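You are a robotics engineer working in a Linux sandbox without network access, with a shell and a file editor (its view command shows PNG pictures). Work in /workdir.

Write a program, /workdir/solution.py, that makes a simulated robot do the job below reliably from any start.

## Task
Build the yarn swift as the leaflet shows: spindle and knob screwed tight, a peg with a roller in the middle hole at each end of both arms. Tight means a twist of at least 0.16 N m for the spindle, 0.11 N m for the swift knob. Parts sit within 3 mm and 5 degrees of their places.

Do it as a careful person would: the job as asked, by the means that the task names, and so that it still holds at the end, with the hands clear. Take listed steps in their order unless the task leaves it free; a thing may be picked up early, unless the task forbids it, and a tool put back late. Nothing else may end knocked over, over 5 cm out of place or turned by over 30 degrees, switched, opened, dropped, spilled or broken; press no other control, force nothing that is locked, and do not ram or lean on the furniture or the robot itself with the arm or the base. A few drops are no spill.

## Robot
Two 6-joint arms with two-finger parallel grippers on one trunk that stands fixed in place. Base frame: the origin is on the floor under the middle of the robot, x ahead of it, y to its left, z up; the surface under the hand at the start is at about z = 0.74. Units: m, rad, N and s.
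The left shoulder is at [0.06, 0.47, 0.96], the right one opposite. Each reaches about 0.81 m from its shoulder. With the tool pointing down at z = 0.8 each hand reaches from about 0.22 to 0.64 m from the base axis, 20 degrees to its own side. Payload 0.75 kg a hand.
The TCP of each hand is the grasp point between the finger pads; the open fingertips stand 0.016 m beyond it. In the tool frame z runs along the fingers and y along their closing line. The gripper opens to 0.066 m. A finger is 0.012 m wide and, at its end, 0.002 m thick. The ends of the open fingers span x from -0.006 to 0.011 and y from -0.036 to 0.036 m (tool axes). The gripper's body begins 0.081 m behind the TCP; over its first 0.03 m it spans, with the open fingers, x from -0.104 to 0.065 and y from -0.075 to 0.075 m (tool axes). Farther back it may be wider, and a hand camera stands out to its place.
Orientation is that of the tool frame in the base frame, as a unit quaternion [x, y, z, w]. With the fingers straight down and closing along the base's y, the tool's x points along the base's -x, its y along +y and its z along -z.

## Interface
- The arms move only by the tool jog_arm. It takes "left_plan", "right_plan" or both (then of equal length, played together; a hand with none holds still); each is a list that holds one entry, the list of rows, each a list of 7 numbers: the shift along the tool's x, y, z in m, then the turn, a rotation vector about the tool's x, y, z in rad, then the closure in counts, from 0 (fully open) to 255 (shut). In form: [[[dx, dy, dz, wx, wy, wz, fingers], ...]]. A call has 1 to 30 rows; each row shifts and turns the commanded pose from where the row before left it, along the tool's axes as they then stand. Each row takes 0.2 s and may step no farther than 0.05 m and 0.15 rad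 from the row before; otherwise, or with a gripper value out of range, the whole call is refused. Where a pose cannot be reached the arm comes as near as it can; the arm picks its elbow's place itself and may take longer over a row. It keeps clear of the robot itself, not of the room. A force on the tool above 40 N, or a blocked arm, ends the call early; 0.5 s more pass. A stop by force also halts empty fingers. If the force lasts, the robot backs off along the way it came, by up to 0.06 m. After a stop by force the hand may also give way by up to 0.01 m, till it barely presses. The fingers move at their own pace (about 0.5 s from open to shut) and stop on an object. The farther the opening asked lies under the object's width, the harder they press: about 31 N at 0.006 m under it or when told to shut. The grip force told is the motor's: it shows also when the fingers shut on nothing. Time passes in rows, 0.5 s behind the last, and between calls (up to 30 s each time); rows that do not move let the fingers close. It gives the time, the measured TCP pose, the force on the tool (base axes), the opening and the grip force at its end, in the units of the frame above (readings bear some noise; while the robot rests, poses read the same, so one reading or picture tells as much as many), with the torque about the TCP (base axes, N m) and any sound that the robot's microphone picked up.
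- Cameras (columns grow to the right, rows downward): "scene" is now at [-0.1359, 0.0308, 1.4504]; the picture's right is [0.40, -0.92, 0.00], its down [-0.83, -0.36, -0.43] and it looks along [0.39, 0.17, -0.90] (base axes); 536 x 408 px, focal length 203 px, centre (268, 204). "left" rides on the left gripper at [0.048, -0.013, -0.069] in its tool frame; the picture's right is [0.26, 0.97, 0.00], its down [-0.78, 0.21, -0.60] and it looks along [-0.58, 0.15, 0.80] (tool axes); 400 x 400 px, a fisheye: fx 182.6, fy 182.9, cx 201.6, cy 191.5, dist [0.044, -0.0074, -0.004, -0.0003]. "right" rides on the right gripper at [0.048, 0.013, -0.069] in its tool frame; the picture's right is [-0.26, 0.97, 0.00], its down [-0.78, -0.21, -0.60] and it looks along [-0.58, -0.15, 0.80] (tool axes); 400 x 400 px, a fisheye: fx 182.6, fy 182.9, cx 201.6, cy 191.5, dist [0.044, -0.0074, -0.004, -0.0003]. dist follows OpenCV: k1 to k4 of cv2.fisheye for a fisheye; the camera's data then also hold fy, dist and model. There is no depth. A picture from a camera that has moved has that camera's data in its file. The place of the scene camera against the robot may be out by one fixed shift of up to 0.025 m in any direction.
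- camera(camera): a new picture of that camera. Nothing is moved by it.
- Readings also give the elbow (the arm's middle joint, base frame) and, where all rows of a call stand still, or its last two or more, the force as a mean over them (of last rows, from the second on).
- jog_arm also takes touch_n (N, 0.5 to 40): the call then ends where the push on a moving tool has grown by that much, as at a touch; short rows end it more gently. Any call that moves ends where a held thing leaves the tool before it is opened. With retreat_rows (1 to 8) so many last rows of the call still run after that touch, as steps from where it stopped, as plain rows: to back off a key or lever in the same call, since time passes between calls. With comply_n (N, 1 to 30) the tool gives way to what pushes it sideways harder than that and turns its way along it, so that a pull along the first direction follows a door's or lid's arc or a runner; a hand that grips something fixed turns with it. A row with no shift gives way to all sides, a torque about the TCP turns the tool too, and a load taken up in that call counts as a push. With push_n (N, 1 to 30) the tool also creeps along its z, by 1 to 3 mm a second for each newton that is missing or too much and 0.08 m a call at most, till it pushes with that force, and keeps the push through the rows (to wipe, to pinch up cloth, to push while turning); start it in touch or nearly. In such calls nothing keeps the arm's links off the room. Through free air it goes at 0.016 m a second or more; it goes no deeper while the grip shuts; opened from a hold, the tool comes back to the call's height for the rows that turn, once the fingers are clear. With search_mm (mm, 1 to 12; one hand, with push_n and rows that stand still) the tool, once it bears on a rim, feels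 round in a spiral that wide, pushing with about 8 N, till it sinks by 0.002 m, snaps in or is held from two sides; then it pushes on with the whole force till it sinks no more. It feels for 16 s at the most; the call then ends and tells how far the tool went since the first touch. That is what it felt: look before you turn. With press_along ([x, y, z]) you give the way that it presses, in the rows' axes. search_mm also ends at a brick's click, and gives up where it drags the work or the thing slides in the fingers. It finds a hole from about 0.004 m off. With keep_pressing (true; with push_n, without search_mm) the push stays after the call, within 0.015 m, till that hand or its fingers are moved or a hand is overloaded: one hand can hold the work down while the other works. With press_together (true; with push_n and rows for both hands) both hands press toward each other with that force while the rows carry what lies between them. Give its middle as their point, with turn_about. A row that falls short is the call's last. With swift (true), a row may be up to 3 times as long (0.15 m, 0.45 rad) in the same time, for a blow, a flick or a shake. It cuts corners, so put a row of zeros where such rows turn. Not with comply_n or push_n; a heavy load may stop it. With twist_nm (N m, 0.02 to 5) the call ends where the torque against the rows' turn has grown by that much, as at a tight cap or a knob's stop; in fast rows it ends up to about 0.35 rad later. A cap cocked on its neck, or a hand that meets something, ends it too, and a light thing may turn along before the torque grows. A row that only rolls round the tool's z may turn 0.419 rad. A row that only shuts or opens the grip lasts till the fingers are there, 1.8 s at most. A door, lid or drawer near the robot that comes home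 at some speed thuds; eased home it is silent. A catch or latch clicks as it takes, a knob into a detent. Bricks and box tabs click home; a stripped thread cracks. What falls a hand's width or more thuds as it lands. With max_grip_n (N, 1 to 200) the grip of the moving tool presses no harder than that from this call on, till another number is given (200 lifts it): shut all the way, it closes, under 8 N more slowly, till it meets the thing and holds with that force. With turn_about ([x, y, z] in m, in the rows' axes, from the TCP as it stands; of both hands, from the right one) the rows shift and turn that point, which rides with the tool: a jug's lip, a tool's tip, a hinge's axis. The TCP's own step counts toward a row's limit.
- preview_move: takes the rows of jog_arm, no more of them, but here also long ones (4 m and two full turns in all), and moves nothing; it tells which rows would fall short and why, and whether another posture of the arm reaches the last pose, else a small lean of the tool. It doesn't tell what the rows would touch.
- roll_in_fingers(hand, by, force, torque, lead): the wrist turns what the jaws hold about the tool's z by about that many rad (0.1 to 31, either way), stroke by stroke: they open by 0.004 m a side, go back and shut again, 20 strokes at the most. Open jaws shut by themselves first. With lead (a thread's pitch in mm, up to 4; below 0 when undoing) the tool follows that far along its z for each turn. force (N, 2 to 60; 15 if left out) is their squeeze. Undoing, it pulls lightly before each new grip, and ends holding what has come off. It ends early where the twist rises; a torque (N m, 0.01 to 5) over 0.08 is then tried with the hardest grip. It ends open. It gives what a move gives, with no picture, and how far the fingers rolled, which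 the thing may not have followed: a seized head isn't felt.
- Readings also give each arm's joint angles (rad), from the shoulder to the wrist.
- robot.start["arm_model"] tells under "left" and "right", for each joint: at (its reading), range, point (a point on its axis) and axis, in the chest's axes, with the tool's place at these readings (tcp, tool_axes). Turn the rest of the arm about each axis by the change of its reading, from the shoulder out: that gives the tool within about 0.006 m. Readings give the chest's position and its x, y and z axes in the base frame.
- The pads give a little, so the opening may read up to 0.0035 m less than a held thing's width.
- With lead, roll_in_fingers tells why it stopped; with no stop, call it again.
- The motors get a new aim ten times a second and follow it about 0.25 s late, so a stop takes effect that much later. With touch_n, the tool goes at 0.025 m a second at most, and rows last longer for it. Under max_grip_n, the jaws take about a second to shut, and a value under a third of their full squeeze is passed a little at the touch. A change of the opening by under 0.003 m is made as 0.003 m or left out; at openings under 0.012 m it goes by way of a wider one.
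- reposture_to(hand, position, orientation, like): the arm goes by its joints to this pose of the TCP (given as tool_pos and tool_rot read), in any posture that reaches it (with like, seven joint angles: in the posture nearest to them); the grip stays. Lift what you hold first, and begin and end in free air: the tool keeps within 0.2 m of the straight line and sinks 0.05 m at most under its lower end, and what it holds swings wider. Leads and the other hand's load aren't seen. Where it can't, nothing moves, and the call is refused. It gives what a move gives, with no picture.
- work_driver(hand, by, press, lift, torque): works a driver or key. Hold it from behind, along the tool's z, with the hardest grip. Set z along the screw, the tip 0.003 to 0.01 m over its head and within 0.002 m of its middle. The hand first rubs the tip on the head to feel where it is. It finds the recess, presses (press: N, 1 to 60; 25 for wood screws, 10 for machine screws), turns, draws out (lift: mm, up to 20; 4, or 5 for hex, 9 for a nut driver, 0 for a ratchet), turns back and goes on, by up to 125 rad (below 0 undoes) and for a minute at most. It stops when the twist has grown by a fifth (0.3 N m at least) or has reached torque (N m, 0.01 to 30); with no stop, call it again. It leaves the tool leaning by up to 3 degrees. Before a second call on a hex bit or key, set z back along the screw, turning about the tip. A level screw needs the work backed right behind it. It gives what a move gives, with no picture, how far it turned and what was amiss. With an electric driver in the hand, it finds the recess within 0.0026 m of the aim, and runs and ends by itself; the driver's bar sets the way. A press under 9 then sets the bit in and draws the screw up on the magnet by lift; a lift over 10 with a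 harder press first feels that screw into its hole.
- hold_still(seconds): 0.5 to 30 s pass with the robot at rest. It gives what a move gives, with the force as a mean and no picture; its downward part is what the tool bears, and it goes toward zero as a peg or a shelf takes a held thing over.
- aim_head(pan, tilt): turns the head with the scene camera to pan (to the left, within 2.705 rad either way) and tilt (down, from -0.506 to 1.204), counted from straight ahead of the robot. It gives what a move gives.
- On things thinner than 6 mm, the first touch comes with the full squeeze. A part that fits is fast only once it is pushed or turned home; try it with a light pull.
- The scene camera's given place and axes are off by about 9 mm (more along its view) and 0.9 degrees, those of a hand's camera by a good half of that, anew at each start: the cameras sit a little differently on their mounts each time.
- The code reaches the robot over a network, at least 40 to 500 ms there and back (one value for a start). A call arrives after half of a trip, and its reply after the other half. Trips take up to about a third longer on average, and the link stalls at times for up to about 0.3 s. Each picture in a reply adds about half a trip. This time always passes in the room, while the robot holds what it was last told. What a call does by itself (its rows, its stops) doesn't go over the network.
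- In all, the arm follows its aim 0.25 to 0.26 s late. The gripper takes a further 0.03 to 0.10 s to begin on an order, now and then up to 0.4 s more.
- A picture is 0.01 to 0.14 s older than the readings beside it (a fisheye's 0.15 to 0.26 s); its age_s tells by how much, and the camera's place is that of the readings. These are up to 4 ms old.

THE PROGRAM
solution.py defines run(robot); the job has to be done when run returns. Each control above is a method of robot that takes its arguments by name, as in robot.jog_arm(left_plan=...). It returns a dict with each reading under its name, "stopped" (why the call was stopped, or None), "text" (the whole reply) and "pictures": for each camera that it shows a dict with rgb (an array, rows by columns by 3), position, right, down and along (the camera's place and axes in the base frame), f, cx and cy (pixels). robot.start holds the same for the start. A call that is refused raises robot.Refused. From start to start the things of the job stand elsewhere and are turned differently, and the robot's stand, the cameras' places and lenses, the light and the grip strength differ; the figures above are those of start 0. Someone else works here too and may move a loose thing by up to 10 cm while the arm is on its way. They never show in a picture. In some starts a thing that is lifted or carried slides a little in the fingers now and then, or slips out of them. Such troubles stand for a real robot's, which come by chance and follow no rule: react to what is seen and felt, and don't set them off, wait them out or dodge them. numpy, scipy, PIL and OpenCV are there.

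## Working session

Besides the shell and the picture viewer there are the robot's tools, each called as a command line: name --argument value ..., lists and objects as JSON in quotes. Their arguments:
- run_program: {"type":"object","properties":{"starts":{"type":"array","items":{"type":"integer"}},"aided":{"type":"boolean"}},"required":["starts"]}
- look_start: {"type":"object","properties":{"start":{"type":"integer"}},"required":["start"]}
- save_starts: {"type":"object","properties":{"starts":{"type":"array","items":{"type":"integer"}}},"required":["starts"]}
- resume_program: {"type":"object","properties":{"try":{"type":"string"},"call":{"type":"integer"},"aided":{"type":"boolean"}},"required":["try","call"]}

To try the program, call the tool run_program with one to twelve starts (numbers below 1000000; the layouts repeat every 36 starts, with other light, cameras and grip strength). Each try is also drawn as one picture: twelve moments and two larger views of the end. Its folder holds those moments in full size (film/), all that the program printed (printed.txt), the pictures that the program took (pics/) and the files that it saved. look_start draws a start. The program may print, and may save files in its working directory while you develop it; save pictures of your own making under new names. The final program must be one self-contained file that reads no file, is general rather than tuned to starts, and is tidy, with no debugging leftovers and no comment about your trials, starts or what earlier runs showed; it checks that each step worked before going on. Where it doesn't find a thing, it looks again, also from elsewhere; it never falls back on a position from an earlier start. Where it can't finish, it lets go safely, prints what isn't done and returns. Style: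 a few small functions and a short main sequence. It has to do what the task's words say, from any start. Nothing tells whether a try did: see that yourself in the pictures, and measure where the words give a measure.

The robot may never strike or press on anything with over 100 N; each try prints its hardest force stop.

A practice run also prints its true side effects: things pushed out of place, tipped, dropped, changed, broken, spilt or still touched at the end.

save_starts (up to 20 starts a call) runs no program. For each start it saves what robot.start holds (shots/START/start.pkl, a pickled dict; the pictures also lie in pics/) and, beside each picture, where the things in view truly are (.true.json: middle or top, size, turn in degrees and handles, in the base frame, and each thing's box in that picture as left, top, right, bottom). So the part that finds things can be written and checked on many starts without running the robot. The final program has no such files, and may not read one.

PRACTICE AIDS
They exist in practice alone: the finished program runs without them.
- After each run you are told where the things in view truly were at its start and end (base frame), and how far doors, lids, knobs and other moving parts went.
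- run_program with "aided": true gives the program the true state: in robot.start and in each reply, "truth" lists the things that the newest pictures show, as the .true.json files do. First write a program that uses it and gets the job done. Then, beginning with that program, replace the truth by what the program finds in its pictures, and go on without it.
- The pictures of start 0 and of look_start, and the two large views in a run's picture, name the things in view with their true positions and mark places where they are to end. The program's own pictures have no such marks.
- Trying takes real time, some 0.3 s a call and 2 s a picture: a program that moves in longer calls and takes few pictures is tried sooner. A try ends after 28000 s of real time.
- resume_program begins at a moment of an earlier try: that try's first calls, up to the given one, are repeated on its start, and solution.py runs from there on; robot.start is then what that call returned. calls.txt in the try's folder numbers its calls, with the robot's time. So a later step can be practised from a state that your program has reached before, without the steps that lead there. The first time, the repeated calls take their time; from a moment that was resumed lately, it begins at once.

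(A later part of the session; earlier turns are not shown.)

View /workdir/runs/065_start6042/film.png

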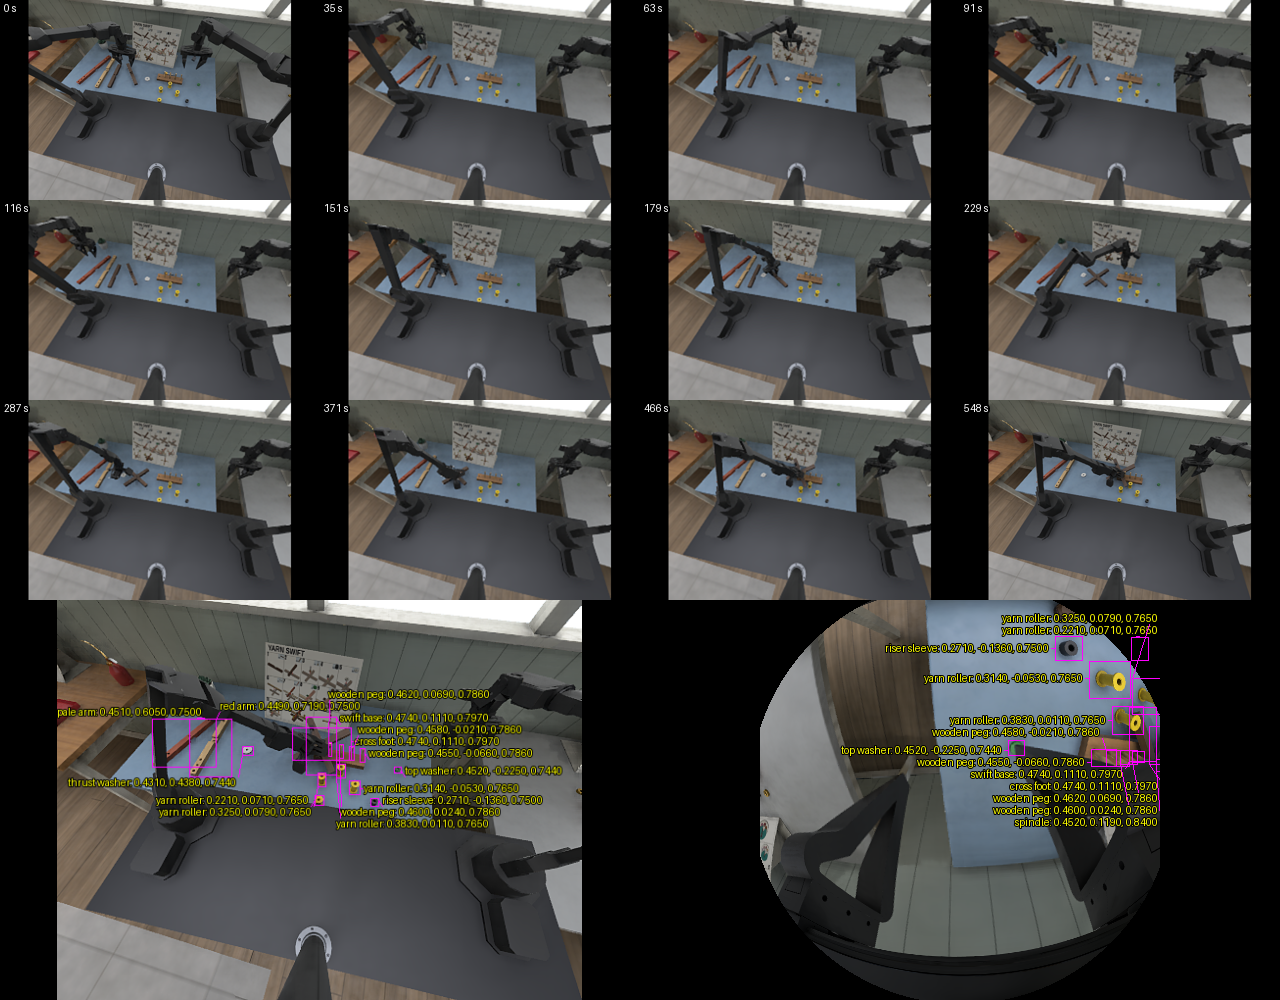

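```bash
cd /workdir && sed -n 112,200p runs/065_start6042/calls.txt | awk '{printf "%s:%s:%s  ", $1,$2,substr($4,1,6)}'; echo; ls runs/065_start6042/pics/ | grep png | tr '\n' ' ' | cut -c 600-1500; cat dev/p.py | head -30
```

```text
112:204.7:jog_ar  113:204.8:camera  114:207.1:jog_ar  115:207.3:camera  116:209.7:jog_ar  117:209.8:camera  118:211.3:jog_ar  119:216.7:jog_ar  120:217.7:jog_ar  121:218.5:jog_ar  122:219.5:jog_ar  123:221.3:jog_ar  124:221.4:camera  125:226.5:jog_ar  126:229.2:jog_ar  127:229.4:camera  128:231.9:jog_ar  129:234.3:jog_ar  130:234.4:camera  131:236.2:jog_ar  132:237.1:jog_ar  133:237.9:jog_ar  134:238.9:jog_ar  135:241.5:jog_ar  136:243.1:hold_s  137:243.9:jog_ar  138:245.3:jog_ar  139:246.1:repost  140:250.8:jog_ar  141:251.9:jog_ar  142:252.1:camera  143:257.9:jog_ar  144:262.2:jog_ar  145:262.3:camera  146:264.7:jog_ar  147:267.1:jog_ar  148:267.2:camera  149:268.9:jog_ar  150:269.8:jog_ar  151:270.7:jog_ar  152:271.7:jog_ar  153:273.9:jog_ar  154:274.0:camera  155:280.9:jog_ar  156:287.1:jog_ar  157:287.2:camera  158:289.5:jog_ar  159:289.6:camera  160:291.3:jog_ar  161:292.2:jog_ar  162:293.4:jog_ar  163:294.2:jog_ar  164:295.2:jog_ar  165:297.0:jog_ar  166:297.1:camera  167:302.2:jog_ar  168:308.8:jog_ar  169:308.9:camera  170:311.3:jog_ar  171:313.5:jog_ar  172:313.6:camera  173:315.5:jog_ar  174:316.3:jog_ar  175:317.1:jog_ar  176:318.6:jog_ar  177:320.8:jog_ar  178:320.9:camera  179:327.2:jog_ar  180:327.3:camera  181:331.6:jog_ar  182:331.7:camera  183:336.1:jog_ar  184:336.1:camera  185:338.5:jog_ar  186:338.6:camera  187:341.1:jog_ar  188:341.1:camera  189:342.5:jog_ar  190:343.7:jog_ar  191:349.1:jog_ar  192:354.5:jog_ar  193:359.9:jog_ar  194:361.9:jog_ar  195:362.0:camera  196:366.3:jog_ar  197:366.4:camera  198:370.8:jog_ar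  199:370.9:camera  200:373.3:jog_ar  
left.png 157_left.png 170_left.png 174_left.png 177_left.png 184_left.png 188_left.png 190_left.png 197_left.png 201_left.png 204_left.png 210_left.png 213_left.png 215_right.png 217_left.png 219_left.png 221_left.png 229_left.png 231_right.png 234_left.png 236_left.png 240_left.png 242_right.png 245_left.png 249_left.png 251_right.png 253_left.png 258_left.png 260_right.png 262_left.png 266_left.png 268_right.png 270_left.png 275_left.png 277_right.png 279_left.png 283_left.png 285_right.png 288_left.png 292_left.png 294_right.png 296_left.png 300_left.png 303_right.png 305_left.png 309_left.png 311_right.png 313_left.png 315_left.png 317_right.png 320_left.png 324_left.png 326_right.png 328_left.png 332_left.png 334_right.png 337_left.png 
import cv2,numpy as np,sys,glob,time
# p.py COLS W RUN_START n n n ... (raw pictures of a run); optional crop x:y:half as first item
c,w=int(sys.argv[1]),int(sys.argv[2]); r,s=sys.argv[3].split('_'); d='runs/%03d_start%s'%(int(r),s); ims=[]; crop=None
for a in sys.argv[4:]:
    if ':' in a: crop=list(map(int,a.split(':'))); continue
    im=cv2.imread(glob.glob('%s/pics/%03d_*.png'%(d,int(a)))[0])
    if crop: x,y,h=crop; im=im[y-h:y+h,x-h:x+h]
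    im=cv2.resize(((im/255.)**.7*255).astype(np.uint8),(w,w),interpolation=cv2.INTER_CUBIC); cv2.putText(im,a,(4,18),0,.6,(0,255,255),2); ims.append(im)
while len(ims)%c: ims.append(ims[0]*0)
name='view/p%d.png'%(time.time()*10%1e6); print(name)
cv2.imwrite(name,np.vstack([np.hstack(ims[i:i+c]) for i in range(0,len(ims),c)]))
```

```bash
cd /workdir && cat src/i_work.py | grep -v '#dev$'
```

```text
# ---------------------------------------------------------------- screwing, pressing and turning

SWING = 2.6  # rad that the wrist turns to either side


def stroke(arm, part, level, push, idle, goal, step):
    """Grips a screw part anew and turns it clockwise until the twist beyond the idle one reaches the goal.

    Gives the highest such twist that was felt steadily, and adds the readings of free running to idle.
    """
    def tools(angles):
        point = np.r_[part.pose[:2, 3], part.parent.pose[2, 3] + level]
        return frame(point) @ turned(Z, heading(point - shoulder(arm.side)) + angles) @ DOWN @ frame(-TIP)

    loose = HOLDS[part.kind][0].width + 16 * MM
    if norm(apply(arm.pose, TIP) - apply(tools(0), TIP)) > .01:
        go(arm, raised(tools(SWING), .1))
        arm.grip(loose)
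        see(arm, part, 0)
    else:
        arm.run(arm.joints_for(raised(tools(np.arange(SWING, arm.joints[5] - .14, -.14)[::-1]), .003)))
    arm.approach(raised(tools(SWING), .02), .5)
    see(arm, part, .3)
    arm.approach(tools(SWING), .5)
    arm.grip(0)
    angle, best, heavy = SWING, 0., 0.
    while angle > step - SWING and best < goal and heavy < 1.2:
        arm.run(arm.joints_for(tools(angle - step * np.array([1, 2, 3]) / 3)), push)
        angle, twist = angle - step, arm.twist - np.median(idle)
        if twist > .07:
            twist = arm.steady_twist() - np.median(idle)
        if twist > .06:
            best, heavy, step = max(best, twist), heavy + step, .1
        elif not heavy:
            idle.append(arm.twist)
    arm.line(arm.pose)
    arm.grip(loose)
    unsettle(part)
    return best


def screw_tight(arm, part, home, level, push, needed):
    """Screws a part down to its home height until two strokes have felt more than the needed twist."""
    idle, twists = [.04], []

    def attempt():
        goal, left = needed + max(.065 - .01 * len(twists), .01), part.local[2, 3] - home * MM
        twists.append(stroke(arm, part, level * MM, push, idle, goal, .1 if twists else .25 if left < 2 * MM else .42))
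        if twists[-1] < .1:
            twists.clear()
            part.local = raised(part.local, -np.clip(left, 0, .8 * MM))
        return sum(twist > goal for twist in twists) > 1 and part.local[2, 3] < (home + min(len(twists), 4)) * MM

    persist(arm.world, attempt, 20)
    arm.line(raised(arm.pose, top_of(part) + .02 - apply(arm.pose, TIP)[2]), .01)
    part.build_in(home * MM)
    sees(arm, part, .3)


class Notch(Seat):
    """The foot's close seat in the base, which is too light to be felt for.

    The foot straddles the base beside the notch, dips one edge in, pushes the far wall along a little and is levelled.
    """

    beside, stages = frame(-7 * MM * Y), [raised(turned(X, -18 * DEG), .01)]
    dip = 5.5  # mm over its place; a little lower at each further try

    def receive(self, arm, tool):
        arm.line(raised(tool, .014), .003)
        if height_over(arm, tool) > .017:
            return False
        keys, edge = [(0, 14, 0), (0, self.dip, 18), (10, self.dip, 15), (15, self.dip - .5, 0)], np.array([0, 14, 10]) * MM
        self.dip = max(self.dip - 1.5, 2.5)
        course = np.vstack([np.linspace(*pair, 9)[1:] for pair in zip(keys, keys[1:])])
        steps = [frame(edge + (shift * Y + height * Z) * MM) @ turned(X, -roll * DEG) for shift, height, roll in course]
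        tools = self.pose @ steps @ frame(-edge) @ inv(self.pose) @ tool
        arm.run(arm.joints_for(tools))
        self.parent.local = frame(self.miss(arm.load)[:3] * (1, 1, 0)) @ self.parent.local
        return super().receive(arm, raised(tools[-1], -.005))


class Hole(Seat):
    """A peg's tight hole in one of the swift's arms, which dips under a push."""

    def __init__(self, bar, x):
        super().__init__(bar, at(4, 0, x), 16)

    def has(self, peg):
        """Whether the peg stands in the hole, deep or not."""
        miss = self.miss(peg)
        return peg.parent is self.parent and not peg.missing and norm(miss[:2]) < 4 * MM and norm(miss[3:5]) < 12 * DEG

    def bear_down(self, arm, tool, most, wiggle, beyond):
        """Pushes harder and harder toward this pose of the tool, going along with the dip; tells if the peg went in."""
        hub, mouth = apply(self.parent.pose, .01 * Z), apply(self.pose, .01 * Z)
        axis, turns = unit(np.cross(Z, mouth - hub)), np.arange(1, 13) * np.pi / 4
        leans = frame(R=rot(np.c_[np.cos(turns), np.sin(turns), 0 * turns] * np.sin(turns / 3)[:, None] * wiggle * DEG))

        def dipped(degrees, height, lean=np.eye(4)):
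            return frame(hub) @ turned(axis, degrees * DEG) @ frame(mouth - hub) @ lean @ frame(-mouth) @ raised(tool, height)

        proud = height_over(arm, tool)
        arm.run(arm.joints_for(dipped(np.linspace(1, 4.5, 6), proud)))
        for push in np.arange(2, most + 1, 1.5):
            dip = 5 + .15 * push
            try:
                arm.run(arm.joints_for(dipped(dip, height_over(arm, dipped(dip, 0)), leans)), push)
            except Trouble:
                if proud > 12 * MM:
                    raise
                break  # backing off with the peg stuck in its hole would drag the swift along
            proud = height_over(arm, dipped(dip, 0))
            if proud < -beyond or push > 6 and proud > 14.5 * MM:
                break
        arm.run(arm.joints_for(dipped(np.linspace(dip - 1, .5, 6), proud)))
        return proud < 14.5 * MM

    def receive(self, arm, tool):
        arm.line(raised(tool, 11 * MM), .003)
        return self.bear_down(arm, tool, most=14, wiggle=3, beyond=4 * MM)

    def expect(self, peg):
        peg.put(self.parent, raised(self.pose, MM), spread(.2, .2, 3, 1.5, 1.5, 0))


def press(peg, hole):
    """Pushes a peg, which the grip could not get all the way in, on with the shut fingertips."""
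    world, top = peg.world, apply(hole.pose, peg.high * Z)
    ways = [(arm, facing(arm, top, heading(top - shoulder(arm.side)) / DEG, tilt) @ frame(-TIP - X * min(tilt / 2, 4) * MM))
            for arm in world.arms for tilt in (0, 8, 16, 24, 32, 40)]
    relief = Relief(world, but=[peg])
    arm, tool = min(ways, key=lambda way: strain(way[0], raised(way[1], [.05]), 0, relief) + norm(way[0].pose[:3, 3] - top))

    def over_top(height):
        return frame(apply(peg.pose, peg.high * Z) - top + height * Z) @ tool

    go(arm, over_top(.035))
    arm.grip(WIDE)
    see_from_both_sides(arm, peg)
    if hole.miss(peg)[2] < 2.2 * MM or not hole.has(peg):
        return hole.has(peg)
    peg.mishaps += 1
    arm.grip(0)
    for trust in (1, .5):
        arm.approach(over_top(.025), trust)
    see(arm, peg, .3)
    arm.approach(over_top(.004), .5)
    arm.line(over_top(-.002), .002)
    hole.bear_down(arm, over_top(-hole.miss(peg)[2]), most=21.5, wiggle=.7, beyond=peg.mishaps * MM)
    arm.line(raised(tool, .045), .006)
    arm.grip(.03)
    hole.expect(peg)
    unsettle(peg)
    see(arm, peg, 0)
    return False


def turn_arms(arm, pale, yaw):
    """Turns the swift's arms, one of them between the open fingers, to this heading on the base."""
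    def attempt():
        angle = wrap(yaw - heading(pale.local[:3, 0]))
        if abs(angle) < 3 * DEG:
            return True
        hub = frame(pale.pose[:3, 3]) @ turned(Z, heading(pale.pose[:3, 0]))
        cages = turned(Z, np.arange(4) * np.pi / 2)[:, None] @ frame((.075, 0, .011)) @ turned(Z, [0, np.pi]) @ DOWN @ frame(-TIP)
        arcs = hub @ turned(Z, angle * np.sin(np.linspace(0, np.pi / 2, int(abs(angle) / .06) + 4))) @ np.vstack(cages)[:, None]
        relief = Relief(arm.world)
        arc = arcs[np.argmin(strain(arm, arcs[:, 0], .045, relief) + strain(arm, raised(arcs, .1), .045, relief).max(1))]
        grasp = inv(pale.pose) @ arc[0]
        bar = pale if abs(grasp[0, 3]) > abs(grasp[1, 3]) else arm.world.all(RED)[0]
        go(arm, raised(arc[0], .05))
        arm.grip(.05)
        see(arm, bar, 0)
        arm.approach(raised(pale.pose @ grasp, .02), 1)
        arm.line(pale.pose @ grasp, .005)
        arm.grip(.031)
        pale.local = pale.local @ turned(Z, angle)
        arm.run(arm.joints_for(arc))
        arm.grip(.05)
        arm.line(raised(arm.pose, .05), .01)
        unsettle(pale)
        see(arm, bar, 0)

    persist(arm.world, attempt)


# ---------------------------------------------------------------- the place for the swift

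def choose_site(base, foot):
    """A pose for the base where the arms can turn, both hands reach one end, and little has to be moved."""
    world = base.world
    small = [part for part in world.parts if part.kind not in OBLONG and part.parent is None]
    spots = lattice((.39, .04, TABLE), (.5, .34, TABLE), .01)
    sites = frame(spots)[:, None] @ turned(Z, np.arange(-200, -20, 7.5) * DEG)
    fixed, everything = Relief(world, but=[base, foot, *small, *world.all(SPINDLE)]), Relief(world, but=[base, *small])
    sweep = np.vstack(apply(turned(Z, np.arange(120) * 3 * DEG), lattice((.06, 0, .06), (.196, 0, .06), .02)))
    cost = 2. * ~everything.bare_under(base, sites, .02)
    for margin, price in ((.008, NEVER), (.016, 1), (.03, .3)):
        cost += price * ((fixed.room(spots[:, None] + sweep, margin) < 0)[:, None] | ~fixed.bare_under(base, sites, margin)
                         | ~fixed.bare_under(foot, sites @ at(0, 90), margin))
    offsets = abs(apply(inv(sites), np.array([part.centre for part in small]))[..., :2])
    cost += .4 * ((offsets.max(-1) < .19) & (offsets.min(-1) < .055)).sum(-1)
    for point, side, reach in ((.15 * X, -1, .55), (0 * X, 1, .5)):
        cost += 12 * (norm((apply(sites, point[None]) - shoulder(side))[..., 0, :2], axis=-1) - reach).clip(0)
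    if cost.min() >= NEVER:
        raise DeadEnd("there is no room for the swift")
    return np.vstack(sites)[cost.argmin()]


def built_before(part, site):
    """The pose that a loose part will have in the swift, and the relief once all that comes before it is in place."""
    places = [(BASE, at(0)), (FOOT, at(0, 90)), (SPINDLE, at(7)), (SLEEVE, at(36)), (THRUST, at(56)), (PALE, at(64)),
              (RED, at(64, 90)), (WASHER, at(84)), (KNOB, at(101))]
    places += [(kind, at(z, yaw) @ at(0, 0, 150)) for kind, z in ((PEG, 68), (ROLLER, 84)) for yaw in (90, 180, 270, 0)]
    bodies = [Body(SHAPES[kind], site @ local) for kind, local in places]
    turn = max(number for number, (kind, _) in enumerate(places) if kind == part.kind)
    return bodies[turn].pose, Relief(part.world, but=[part], more=bodies[:turn])


def lay_ready(part, goal, then, in_the_way=False):
    """Moves a part to where it will be easy to fetch in a later relief, unless it is that already and not in the way."""
    first, last = holds(part, part.pose, Relief(part.world, but=[part])).min(2), holds(part, goal, then).min(2)
    staying = (holds(part, part.pose, then).min(2) + last).min() + NEVER * in_the_way
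    if staying < 3:
        return
    places, best = stopovers(part, then), (staying, None)
    for place in places:
        there = holds(part, place, then).min(2)
        best = min(best, (min((first + there).min(), 5) / 2 + min((there + last).min(), 9 + there.min()), place), key=lambda way: way[0])
    if best[1] is not None:
        bring(part, Seat(None, best[1]))
    elif in_the_way:
        raise DeadEnd(f"there is no room to put the {part.kind} aside")


def clear_site(world, site):
    """Moves aside the parts that lie where the stand will be."""
    for part in world.parts[::-1]:
        if part.kind not in (BASE, PALE, RED, RACK) and part.parent is None:
            ground = CORNER + CELL * np.argwhere(heights_of([part]).T > TABLE + MM)
            x, y = abs((ground - site[:2, 3]) @ site[:2, :2]).T
            covered = (x < .145) & (y < .029) | (part.kind != FOOT) & ((y < .145) & (x < .029) | (np.hypot(x, y) < .075))
            if covered.any():
                lay_ready(part, *built_before(part, site), in_the_way=True)


def fetch_from_under_arms(part, goal):
    """Turns the swift's arms away while a part under them is moved aside; tells if that was possible."""
    world, pale = part.world, part.world.all(PALE)[0]
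    if not pale.built_in or part.parent or not part.seat.parent:
        return False
    before, standing, cost = pale.local, [Body(member.solids, member.pose) for member in pale.family()], {}
    for angle in (30, -30, 45, -45, 15, -15):
        pale.local = before @ turned(Z, angle * DEG)
        cost[heading(pale.local[:3, 0])] = route(part, part.seat.pose)[0]
    pale.local, yaw = before, min(cost, key=cost.get)
    if cost[yaw] < NEVER:
        turn_arms(world.arms[0], pale, yaw)
        lay_ready(part, goal, Relief(world, but=[part], more=standing), in_the_way=True)
        turn_arms(world.arms[0], pale, heading(before[:3, 0]))
    return cost[yaw] < NEVER
```

```bash
cd /workdir && cat src/h_skills.py | grep -v '#dev$'
```

```text
# ---------------------------------------------------------------- looking around

# Places of the hand (x, y and yaw in degrees) from which the cameras see all of the table.
POSTS = [(.34, .82, 0), (.48, .8, 90), (.5, .58, 90), (.58, .6, 0), (.33, .47, 0), (.48, .4, -90), (.55, .2, 0),
         (.43, .17, -90), (.32, .12, 0), (.32, -.05, 0), (.32, -.28, 0), (.45, -.33, 90), (.55, -.14, 0), (.42, -.12, 90)]
FAR_POSTS = [(.72, .7, -60), (.7, .15, -60), (.72, -.3, 20)]


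def facing(arm, point, yaw=0., tilt=0.):
    """A pose with the fingers down, tilted away from the shoulder."""
    away = heading(point - shoulder(arm.side))
    return frame(point) @ turned(Z, away) @ turned(Y, -tilt * DEG) @ turned(Z, yaw * DEG - away) @ DOWN


def park(arm):
    rest = facing(arm, np.array([.38, .12 + .48 * arm.side, .97]))
    if norm(gap(arm.pose, rest)[:3]) > .05:
        travel(arm, rest)


def go(arm, pose):
    """Clears the other hand away and moves this one to a pose in free air."""
    park(arm.other)
    travel(arm, pose)
    arm.regain_aim()


def calibrate(arm):
    """Finds the hand's camera, if need be with the fingers before other backgrounds."""
    def attempt():
        arm.regain_aim()
        if arm.find_camera():
            return True
        go(arm, facing(arm, np.array([.38, .15 + .35 * arm.side, .97]), arm.world.random.uniform(-90, 90)))

    persist(arm.world, attempt)


def look_from(world, x, y, yaw, needed=.7):
    """Seeks the missing parts from high over a place, or from as near to it as a hand comes."""
    arm = world.arms[int(y < 0)]
    away = np.array([max(x, .3), y, .96]) - shoulder(arm.side)
    poses = np.array([facing(arm, shoulder(arm.side) + unit(away) * reach, yaw, np.interp(reach, (.52, .72), (0, 45)))
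                      for reach in min(norm(away), .7) - np.arange(0, .2, .02)])
    go(arm, poses[np.argmax(Relief(world).room(apply(poses, np.vstack([HOUSING, TIP])), .03) > .02)])
    arm.grip(WIDE)
    view = arm.picture()
    world.follow(view)
    spot_missing(view, world, needed)
    tell_apart(view, world.all(BASE) + world.all(FOOT))
    tell_apart(view, world.all(PALE) + world.all(RED))
    return view


def find_missing(world):
    """Looks for missing parts where they last were, then all over the table, each round from other places."""
    for needed, shift in ((.7, (-.02, .03, 25)), (.62, (.03, -.04, -25)), (.55, (-.05, 0, 50))):
        last_seen = [(*part.centre[:2], yaw) for yaw in (0, 80) for part in world.known() if part.missing]
        for post in last_seen[:4] + POSTS[::-1] + FAR_POSTS:
            missing = [part.kind for part in world.parts if part.missing]
            if not missing:
                return True
            look_from(world, *np.add(post, shift), needed)
        for part in world.known():
            part.handled |= bool(part.missing)  # it may have been knocked over
    raise DeadEnd(f"the {missing[0]} is not to be found")


# ---------------------------------------------------------------- handling a part

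GRIPPED = spread(.8, .3, .6, .2, .5, .3)  # how far a part may shift as the fingers shut on it
IN_FINGERS = spread(.25, .03, .25, .05, .25, .05)  # and then between two looks
IN_SEAT = spread(.5, .5, 1.5, 1, 1, 1)
PLAY = {BASE: 1.5 * ON_TABLE, RACK: 2 * ON_TABLE, FOOT: spread(.1, .1, 0, 0, 0, .7),
        PALE: spread(.1, .1, 0, .4, .4, 3), RED: spread(.1, .1, 0, .2, .2, .7)}
ENGAGED = {FOOT: 18, ROLLER: 40}  # mm past its entry from which a part slides home by itself, if not 8
RETRIES = np.array([(0, 0), (1.5, 0), (-1.5, 0), (0, 1.5), (0, -1.5)]) * MM  # shifts across the tool


class Seat:
    """Where a part belongs on another one, or on the table; entry is the height in mm at which they first meet."""

    def __init__(self, parent, local, entry=0.):
        self.parent, self.local, self.entry = parent, local, entry * MM

    pose = Node.pose
    beside, stages = np.eye(4), []  # where a part enters and what it passes through, against its final pose

    def over(self, pose, height):
        """A pose drawn back along the seat's axis."""
        return frame(height * (self.pose[:3, 2] if self.parent else Z)) @ pose

    def miss(self, part):
        """The step from the nearest of the part's right poses to its actual one."""
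        return min((gap(twin, part.pose) for twin in twins(part, self.pose)), key=norm)

    def has(self, part):
        miss = self.miss(part)
        near = norm(miss[:3] / (3, 3, 5)) < (1 if self.parent else 5) * MM and norm(miss[3:5]) < 6 * DEG
        return near and part.parent is self.parent and not part.missing

    def receive(self, arm, tool):
        """Lowers the held part until the tool has this pose, feeling around where it catches.

        Tells if it is in, or so far in that it slides home by itself.
        """
        roller, height, stirs = arm.load.kind == ROLLER, height_over(arm, tool), 0
        guided = max(self.entry - ENGAGED.get(arm.load.kind, 8) * MM, 2.5 * MM) if self.parent else np.inf
        while height > 1.2 * MM:
            step = min(9 * MM, height + MM)
            arm.line(self.over(tool, height - step), .003)
            before, height = height, height_over(arm, tool)
            while before - height < .45 * step:
                if height < guided or stirs == 3:
                    return height < guided
                stirs += 1
                stir(arm, self.over(tool, height + MM), (3 + 2 * stirs if roller else 1.5 + stirs) * MM)
                before, height = height, height_over(arm, tool)
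        arm.run(arm.joints_for(np.array([tool] * 3)), 4 if self.parent and not roller else 1)
        return True

    def expect(self, part):
        """Notes where a part should come to rest once it is let go."""
        pose = overturned(part, part.pose) if part.pose[2, 2] < -.7 else part.pose
        if self.parent:
            upright = turn_onto(pose[:3, 2], self.pose[:3, 2]) @ pose[:3, :3]
            part.put(self.parent, frame(self.pose[:3, 3], upright), IN_SEAT + abs(self.miss(part)[2]) * np.eye(6)[2] / 2)
        elif pose[2, 2] < .7:
            part.put(None, resting(part, part.centre, heading(pose[:3, 2]), True), spread(5, 5, .3, .5, .5, 5), part.centre)
        else:
            part.put(None, resting(part, part.centre, heading(pose[:3, 0]), 2 * (self.pose[2, 2] < -.7)), ON_TABLE)


def height_over(arm, tool):
    return apply(arm.pose, TIP)[2] - apply(tool, TIP)[2]


def stir(arm, tool, radius):
    """Circles and twists about a pose while pushing down lightly."""
    turns = np.arange(1, 25) * np.pi / 4
    steps = np.c_[np.cos(turns), np.sin(turns), np.zeros((24, 3)), 8 * np.sin(turns * .6)]
    arm.run(arm.joints_for(nudge(tool, steps * radius * np.sin(turns / 6)[:, None])), 4)


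def top_of(part):
    return max(apply(member.pose, solid.corners)[:, 2].max() for member in part.family() for solid in member.solids)


def unsettle(part, scale=1.):
    """Allows for the shifts that a touch brings about in all that is joined to this part."""
    for member in part.lineage()[-1].family():
        clamped = member.kind == FOOT and part.world.all(SPINDLE)[0].built_in
        if member.kind in PLAY and not clamped:
            member.loosen(scale * PLAY[member.kind])


def sees(arm, part, scale):
    """Looks whether a part is where it is thought to be; a larger shift is believed only if it fits clearly better."""
    world, view, held = arm.world, arm.picture(), part.parent in arm.world.arms
    doubt = IN_FINGERS if held else IN_SEAT * (not part.built_in) if part.parent or part.pose[2, 2] < .995 else ON_TABLE
    witnesses = [other for other in part.lineage() if other is part or other.kind == RACK]
    before, fits = world.memory(), []
    for more, belief in zip((0, 8, 25) if held else (0, 4, 10), (1, .72, .65)):
        world.recall(before)
        part.loosen((scale + more) * doubt, TIP if held else None)
        if more and isinstance(part.parent, Part):
            unsettle(part, more / 4)
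        found = max([other.found for other in world.follow(view) if other in witnesses], default=0)
        found *= part.shown < 20 or part.found > .1
        fits.append((found * belief, world.memory()))
        if found > (.65 if held else .5):
            break
    merit, memory = max(fits, key=lambda fit: fit[0])
    world.recall(memory if merit > .35 else fits[0][1])
    return merit > .35


def lose(part):
    """Gives a part up for lost, and with it the block that it stood in."""
    root = part.lineage()[-1]
    for member in root.family() if root.kind == RACK else [part]:
        member.missing = root.parent is None
    part.mishaps += 1
    raise Trouble(f"the {part.kind} is not where it was thought to be")


def see(arm, part, scale):
    if not sees(arm, part, scale):
        lose(part)


def see_from_both_sides(arm, part):
    above = arm.pose
    for side in (1, -1):
        arm.line(above @ frame((.01, side * .045, 0)))
        sees(arm, part, 0)
    arm.line(above)


def watch(arm, part):
    """Looks from the side at what the other hand holds, whose own camera hardly sees it tip in the fingers."""
    world, holder = arm.world, arm.other.pose
    corners = apply(holder, np.vstack([HOUSING, TIP])) / MM + 30 * np.array([X, Y, -X, -Y])[:, None]
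    hand = Body([Solid(np.vstack(corners), "finger", step=999)], np.eye(4))
    posts, cost = [], []
    for distance, swing, tilt in itertools.product((.18, .21, .24, .28), (0, -.35, .35, -.7, .7), (20, 35, 50)):
        sight = rot((heading(part.centre - shoulder(arm.side)) + swing) * Z) @ X
        posts.append(facing(arm, part.centre - distance * sight + .11 * Z, heading(sight) / DEG, tilt))
        cost.append(10 * distance - 3 * abs(sight @ holder[:3, 1]))
    cost = np.array(cost) + strain(arm, np.array(posts), WIDE, Relief(world, more=[hand]))
    for best in np.argsort(cost)[:8]:
        if cost[best] < 4 and not arm.load and len(way := way_to(arm, posts[best], [hand])):
            arm.grip(WIDE)
            arm.run(way)
            before = world.memory()
            if not sees(arm, part, 12):
                world.recall(before)
            return arm.run(way[::-1])


def withdrawn(tool, height):
    """A pose of the tool raised along its pads."""
    across = tool[:3, 1]
    return frame(np.multiply.outer(height, unit(Z - across[2] * across))) @ tool


def check_posture(arm, part):
    """Tries from close by the other ways in which a part may rest, since from afar it may look alike in all."""
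    world, view = arm.world, arm.picture()
    world.follow(view)
    poses = [resting(part, part.centre, yaw, lying) for lying, yaws in postures(part) for yaw in yaws]
    merit, before = part.found + .05, world.memory()
    best = before
    for pose in poses:
        along, _, up = np.diag(pose[:3, :3].T @ part.pose[:3, :3])
        if up < .9 and (part.kind not in BARS or abs(along) > .997 and up > -.9):
            part.put(None, pose, 4 * ON_TABLE, part.centre)
            if world.fit(view, [part], merit):
                merit, best = part.found, world.memory()
            world.recall(before)
    world.recall(best)
    rival = Body(part.solids, overturned(part, part.pose))
    if part.kind in BARS and notch_votes(view, part, rival) < -7:
        part.put(None, rival.pose, ON_TABLE)
    elif best is before:
        return
    raise Trouble(f"the {part.kind} lies another way")


def reach_for(arm, part, hold, grasp):
    """Brings the open fingers down around a part."""
    over = min(top_of(part) - apply(part.pose @ grasp, TIP)[2], .035) + .012
    arm.grip(hold.width + 16 * MM)
    go(arm, raised(part.pose @ grasp, over + .04))
    see(arm, part, 0)
    if part.kind in (*BARS, SLEEVE, THRUST, WASHER, KNOB) and part.handled and not part.parent:
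        check_posture(arm, part)
    for trust in (1, .5):
        arm.approach(withdrawn(part.pose @ grasp, over), trust)
    see(arm, part, .3)
    part.handled = True
    for height in (.009, .004, 0):
        arm.line(withdrawn(part.pose @ grasp, height), .005, .5 if height else 0)
        if height_over(arm, part.pose @ grasp) > height + 5 * MM:
            part.mishaps += 1
            raise Trouble(f"the fingers have met something beside the {part.kind}")


def squared(part, hold, tool):
    """The pose of a part once the shutting pads have centred it and turned its long axis their way."""
    across, axis = tool[:3, 1], part.pose[:3, 0 if hold.point[0] else 2]
    held = min(apply(part.pose, hold.point * [(1, 1, 1), (-1, 1, 1)]), key=lambda point: norm(point - tool[:3, 3]))
    turn = turn_onto(axis, unit(axis - axis @ across * across))
    return frame(held - (held - tool[:3, 3]) @ across * across, turn) @ frame(-held) @ part.pose


def lift(arm, part):
    """Lifts a gripped part, first drawing it out if it lies under the robot's plate; gives how far it slid in the fingers."""
    points, gripped = lattice(part.low, part.high, .02), part.local
    inside = PLATE.high[:2] + .015 - abs(apply(part.pose, points)[:, :2])
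    if (under := inside[(inside > 0).all(1), 0]).size:
        arm.line(frame((under.max(), 0, .008)) @ arm.pose, .005)
    arm.line(raised(arm.pose, .035), .005)
    sees(arm, part, 0)
    return norm(apply(part.local - gripped, points), axis=1).max()


def take(arm, part, hold, grasp):
    """Grips a part and lifts it; if it slides in the fingers, it goes back on the table."""
    reach_for(arm, part, hold, grasp)
    arm.grip(0)
    unsettle(part)
    if abs(arm.opening + 1.5 * MM - hold.width) > 4 * MM:
        lose(part)
    place, tool = Seat(part.parent, part.local), arm.pose
    part.put(arm, squared(part, hold, tool), GRIPPED, TIP)
    if lift(arm, part) > .012 and not place.parent:
        arm.line(raised(arm.pose, -height_over(arm, tool)), .005)
        let_go(arm, part, place)
        raise Trouble(f"the {part.kind} slides in the fingers")


def line_up(arm, part, seat, twin, shift):
    """Holds the part just over its seat; gives the tool's pose with the part in place."""
    for attempt in range(7):
        if seat.parent and attempt > 1:
            unsettle(seat.parent, .25)
        if not sees(arm, part, 1) and seat.parent and part.shown > 15:  # else the fingers hide it
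            lose(part)
        if seat.parent and seat.parent.lineage()[-1].missing:
            raise Trouble("the swift is not where it was")
        tool = seat.pose @ twin @ inv(part.local)
        aside = shift @ [np.cross(tool[:3, 1], -Z), tool[:3, 1]]
        tool, miss = frame(aside) @ tool, apply(inv(seat.pose), (part.pose @ inv(twin))[:3, 3] - aside)
        if attempt > 1 and norm(miss[:2]) < (.5 + .12 * attempt) * MM or attempt and not seat.parent:
            break
        arm.approach(seat.over(tool, seat.entry + (.004 if attempt else .012)), 1 / min(attempt + 1, 3))
    if seat.parent and norm(miss[:2]) > 6 * MM:
        raise Trouble(f"the {part.kind} does not come into line")
    return tool


def let_go(arm, part, seat):
    """Opens the fingers, draws the hand up and sees where the part has come to rest."""
    on_edge = part.kind in BARS and -.9 < seat.pose[2, 2] < -.3
    arm.line(arm.pose)
    seat.expect(part)
    unsettle(part)
    arm.grip(arm.opening + (7 if on_edge else 14) * MM)
    if on_edge:  # the upper finger pulls it over onto its side
        arm.line(frame(-.028 * part.pose[:3, 2]) @ arm.pose, .003)
        part.local = part.local @ frame(-.012 * Z)
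    arm.line(withdrawn(arm.pose, .055), .01)
    see(arm, part, 0)


def placings(part, seat, relief):
    """The strain of putting a held part on its seat, for each twin pose."""
    tools = np.array([twins(part, seat.pose @ stage) for stage in (np.eye(4), *seat.stages)]) @ inv(part.local)
    costs = strain(part.parent, raised(tools, 0 if seat.parent else .005), part.parent.opening + 12 * MM, relief)
    taken = not seat.parent and not relief.bare_under(part, seat.pose, 0)
    return costs[0] + costs[1:].sum(0).clip(0, 8) + NEVER * taken


def put_down(arm, part, seat):
    """Takes the held part to its seat and lowers it, each time a little elsewhere until it goes in."""
    cost = placings(part, seat, Relief(arm.world, but=part.family()))
    if cost.min() >= NEVER:
        raise Trouble(f"the {part.kind} cannot be put in place as it is held")
    twin = seat.beside @ inv(seat.pose) @ twins(part, seat.pose)[cost.argmin()]
    go(arm, seat.over(seat.pose @ twin @ inv(part.local), seat.entry + .035))
    for shift in RETRIES:
        if seat.parent and part.kind in (SPINDLE, PEG, ROLLER):
            sees(arm, part, 1)
            watch(arm.other, part)
        if seat.parent and part.kind == ROLLER:  # from straight above, it hides its peg
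            seat.parent.loosen(spread(0, 0, 0, .7, .7, 0))
            see_from_both_sides(arm, seat.parent)
        if seat.receive(arm, line_up(arm, part, seat, twin, shift)):
            let_go(arm, part, seat)
            return
        arm.line(seat.over(arm.pose, seat.entry + .025 - seat.miss(part)[2]), .005)
        part.loosen(GRIPPED * (1, 1, 1, 1, 6, 1), TIP)
        unsettle(seat.parent)
    raise Trouble(f"the {part.kind} does not go in")


def easiest(seats, cost):
    if not seats:
        raise DeadEnd("there is no room on the table")
    return min(seats, key=cost)


def set_aside(arm):
    """Puts what a hand holds on the table or back into the peg block, wherever that is easiest."""
    world, part, rack = arm.world, arm.load, arm.world.all(RACK)[0]
    relief = Relief(world, but=part.family())
    seats = [Seat(None, place) for place in stopovers(part, relief)]
    if part.kind in (PEG, SPINDLE):
        seats += [Seat(rack, hole, 18) for hole in free_holes(rack, world.known())]
    put_down(arm, part, easiest(seats, lambda seat: placings(part, seat, relief).min()))


def back_off(world):
    """After a mishap, lifts the hands clear and gives up for lost what they no longer hold."""
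    for arm in world.arms:
        if arm.load:
            arm.take_in(arm.robot.hold_still(seconds=1))
        if (part := arm.load) and arm.opening < EMPTY:
            part.put(None, resting(part, part.centre, heading(part.pose[:3, 0]), part.kind in (SPINDLE, PEG)), ON_TABLE)
            part.missing = True
        if not arm.load and arm.closure == 255:
            arm.grip(arm.opening + 12 * MM)
        if arm.pose[2, 3] < .94:
            rise = raised if apply(arm.pose, -.2 * Z)[0] < PLATE.high[0] + .03 else withdrawn  # the wrist keeps off the robot
            arm.run(arm.joints_for(rise(arm.pose, [.01, .02, .03, .04])).clip(LOWEST + .15, HIGHEST))
        arm.regain_aim()
    unsettle(world.all(BASE)[0])


def persist(world, attempt, times=8):
    """Repeats an attempt until it tells that its work is done, backing off after each mishap."""
    trouble = None
    for _ in range(times):
        try:
            if trouble:
                back_off(world)
            trouble = None
            if attempt():
                return
        except Trouble as mishap:
            trouble = mishap
    raise DeadEnd(trouble or "it does not come out right")


def drag(part):
    """Slides a part that the fingers cannot get around into the open, with the shut fingertips on its top."""
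    world, relief = part.world, Relief(part.world, but=[part])
    ways = rot(np.outer(np.arange(16) * np.pi / 8, Z)) @ X
    poses = frame(np.multiply.outer((.015, .03, .05, .08), ways)) @ part.pose
    free = sum(relief.bare_under(part, poses, margin).sum(0) for margin in (0, .006, .01, .02, .035))
    way = ways[np.argmax(free + ways @ unit((.42, .3, TABLE) - part.centre))]
    aside = .03 * part.pose[:3, 0] * (part.kind in BARS) + (.009 if part.kind in (THRUST, WASHER) else -.4 * part.high[1]) * way
    top = frame(aside * (1, 1, 0) + (top_of(part) - part.centre[2]) * Z) @ turned(Z, heading(way))
    tools = np.vstack(top @ turned(Y, np.arange(-30, 41, 10)[:, None] * DEG) @ turned(Z, np.arange(8) * np.pi / 4) @ DOWN @ frame(-TIP))
    cost = np.array([strain(arm, frame(part.centre + .004 * Z) @ tools, 0, relief) for arm in world.arms])
    if part.parent or not free.max() or cost.min() >= NEVER:
        raise DeadEnd(f"no hand can get the {part.kind} to its place")
    arm, tool = world.arms[cost.min(1).argmin()], tools[cost.min(0).argmin()]
    go(arm, frame(part.centre) @ tool @ frame(-.08 * Z))
    arm.grip(WIDE)
    see(arm, part, 0)
    tool = frame(part.centre) @ tool
    arm.grip(0)
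    arm.approach(tool @ frame(-.02 * Z), 1)
    arm.line(tool, .004)
    part.handled = part.missing = True
    arm.run(arm.joints_for(frame(np.outer(np.linspace(-.015, .05, 14).clip(0), way)) @ tool), 5)
    arm.line(withdrawn(arm.pose, .055), .01)


def make_way(part, goal, waiting):
    """Moves aside as little as it takes for a hand to get at a part, but none of those that are waiting for that."""
    world, waiting = part.world, [*waiting, *part.lineage()]
    block = [member for other in world.known(but=waiting) if other.kind == RACK for member in other.family()]
    loose = [other for other in world.known(but=waiting + block) if other.parent is None and other.family() == [other]]
    small = [other for other in loose if other.kind not in BARS]
    arms = [other for other in loose if other.kind in (PALE, RED)]
    for others in (small, block, small + block, small + arms):
        cost, *_, grasp, _ = route(part, goal, without=others)
        if cost < NEVER:
            break
    else:
        return fetch_from_under_arms(part, goal) or drag(part)
    points = apply(part.pose @ grasp, np.vstack([HOUSING, finger_points(WIDE)]))
    hand = Body([Solid(points[points[:, 2] < TABLE + .11] / MM, "finger", step=999)], np.eye(4))
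    for other in others:
        if other.parent is None and Relief(world, but=world.known(but=other.family())).room(points, .01) < 4 * MM:
            relief = Relief(world, but=other.family(), more=[hand, Body(part.solids, goal)])
            first = holds(other, other.pose, Relief(world, but=other.family())).min(2)
            seats = [Seat(None, place) for place in stopovers(other, relief)]
            bring(other, easiest(seats, lambda seat: (first + holds(other, seat.pose, relief).min(2)).min()), waiting)


def bring(part, seat, waiting=()):
    """Gets a part to its seat, from wherever it is, and the peg block back if that had to make way."""
    world, goals = part.world, []
    block, homes = world.all(RACK)[0], []

    def attempt():
        part.seat = seat
        if part.parent not in world.arms:
            find_missing(world)
            if seat.has(part):
                return True
            cost, arm, hold, grasp, stop = route(part, seat.pose)
            if cost >= NEVER:
                homes.append(Seat(None, block.pose))
                make_way(part, seat.pose, waiting)
                return False
            goals[:] = [seat if stop is None else Seat(None, stop)] * 3
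            take(arm, part, hold, grasp)
            if stop is not None:
                part.stops.append(stop)
        if goals:
            put_down(part.parent, part, goals.pop())
        else:
            set_aside(part.parent)
        return seat.has(part)

    persist(world, attempt, 12)
    if homes and part is not block:
        bring(block, homes[0])


def stack(part, seat):
    """Brings a part to a seat on which it is to stay."""
    bring(part, seat)
    part.build_in(seat.local[2, 3])
```

```bash
cd /workdir && python3 dev/p.py 4 380 201 204 210 213 215 217 219 221 229 231 234 236
```

```text
Traceback (most recent call last):
  File "/workdir/dev/p.py", line 3, in <module>
    c,w=int(sys.argv[1]),int(sys.argv[2]); r,s=sys.argv[3].split('_'); d='runs/%03d_start%s'%(int(r),s); ims=[]; crop=None
                                           ^^^
ValueError: not enough values to unpack (expected 2, got 1)
```

```bash
cd /workdir && f=$(python3 dev/p.py 4 380 65_6042 201 204 210 213 215 217 219 221 229 231 234 236) && cp $f view/cur.png && echo $f
```

```text
view/p368663.png
```

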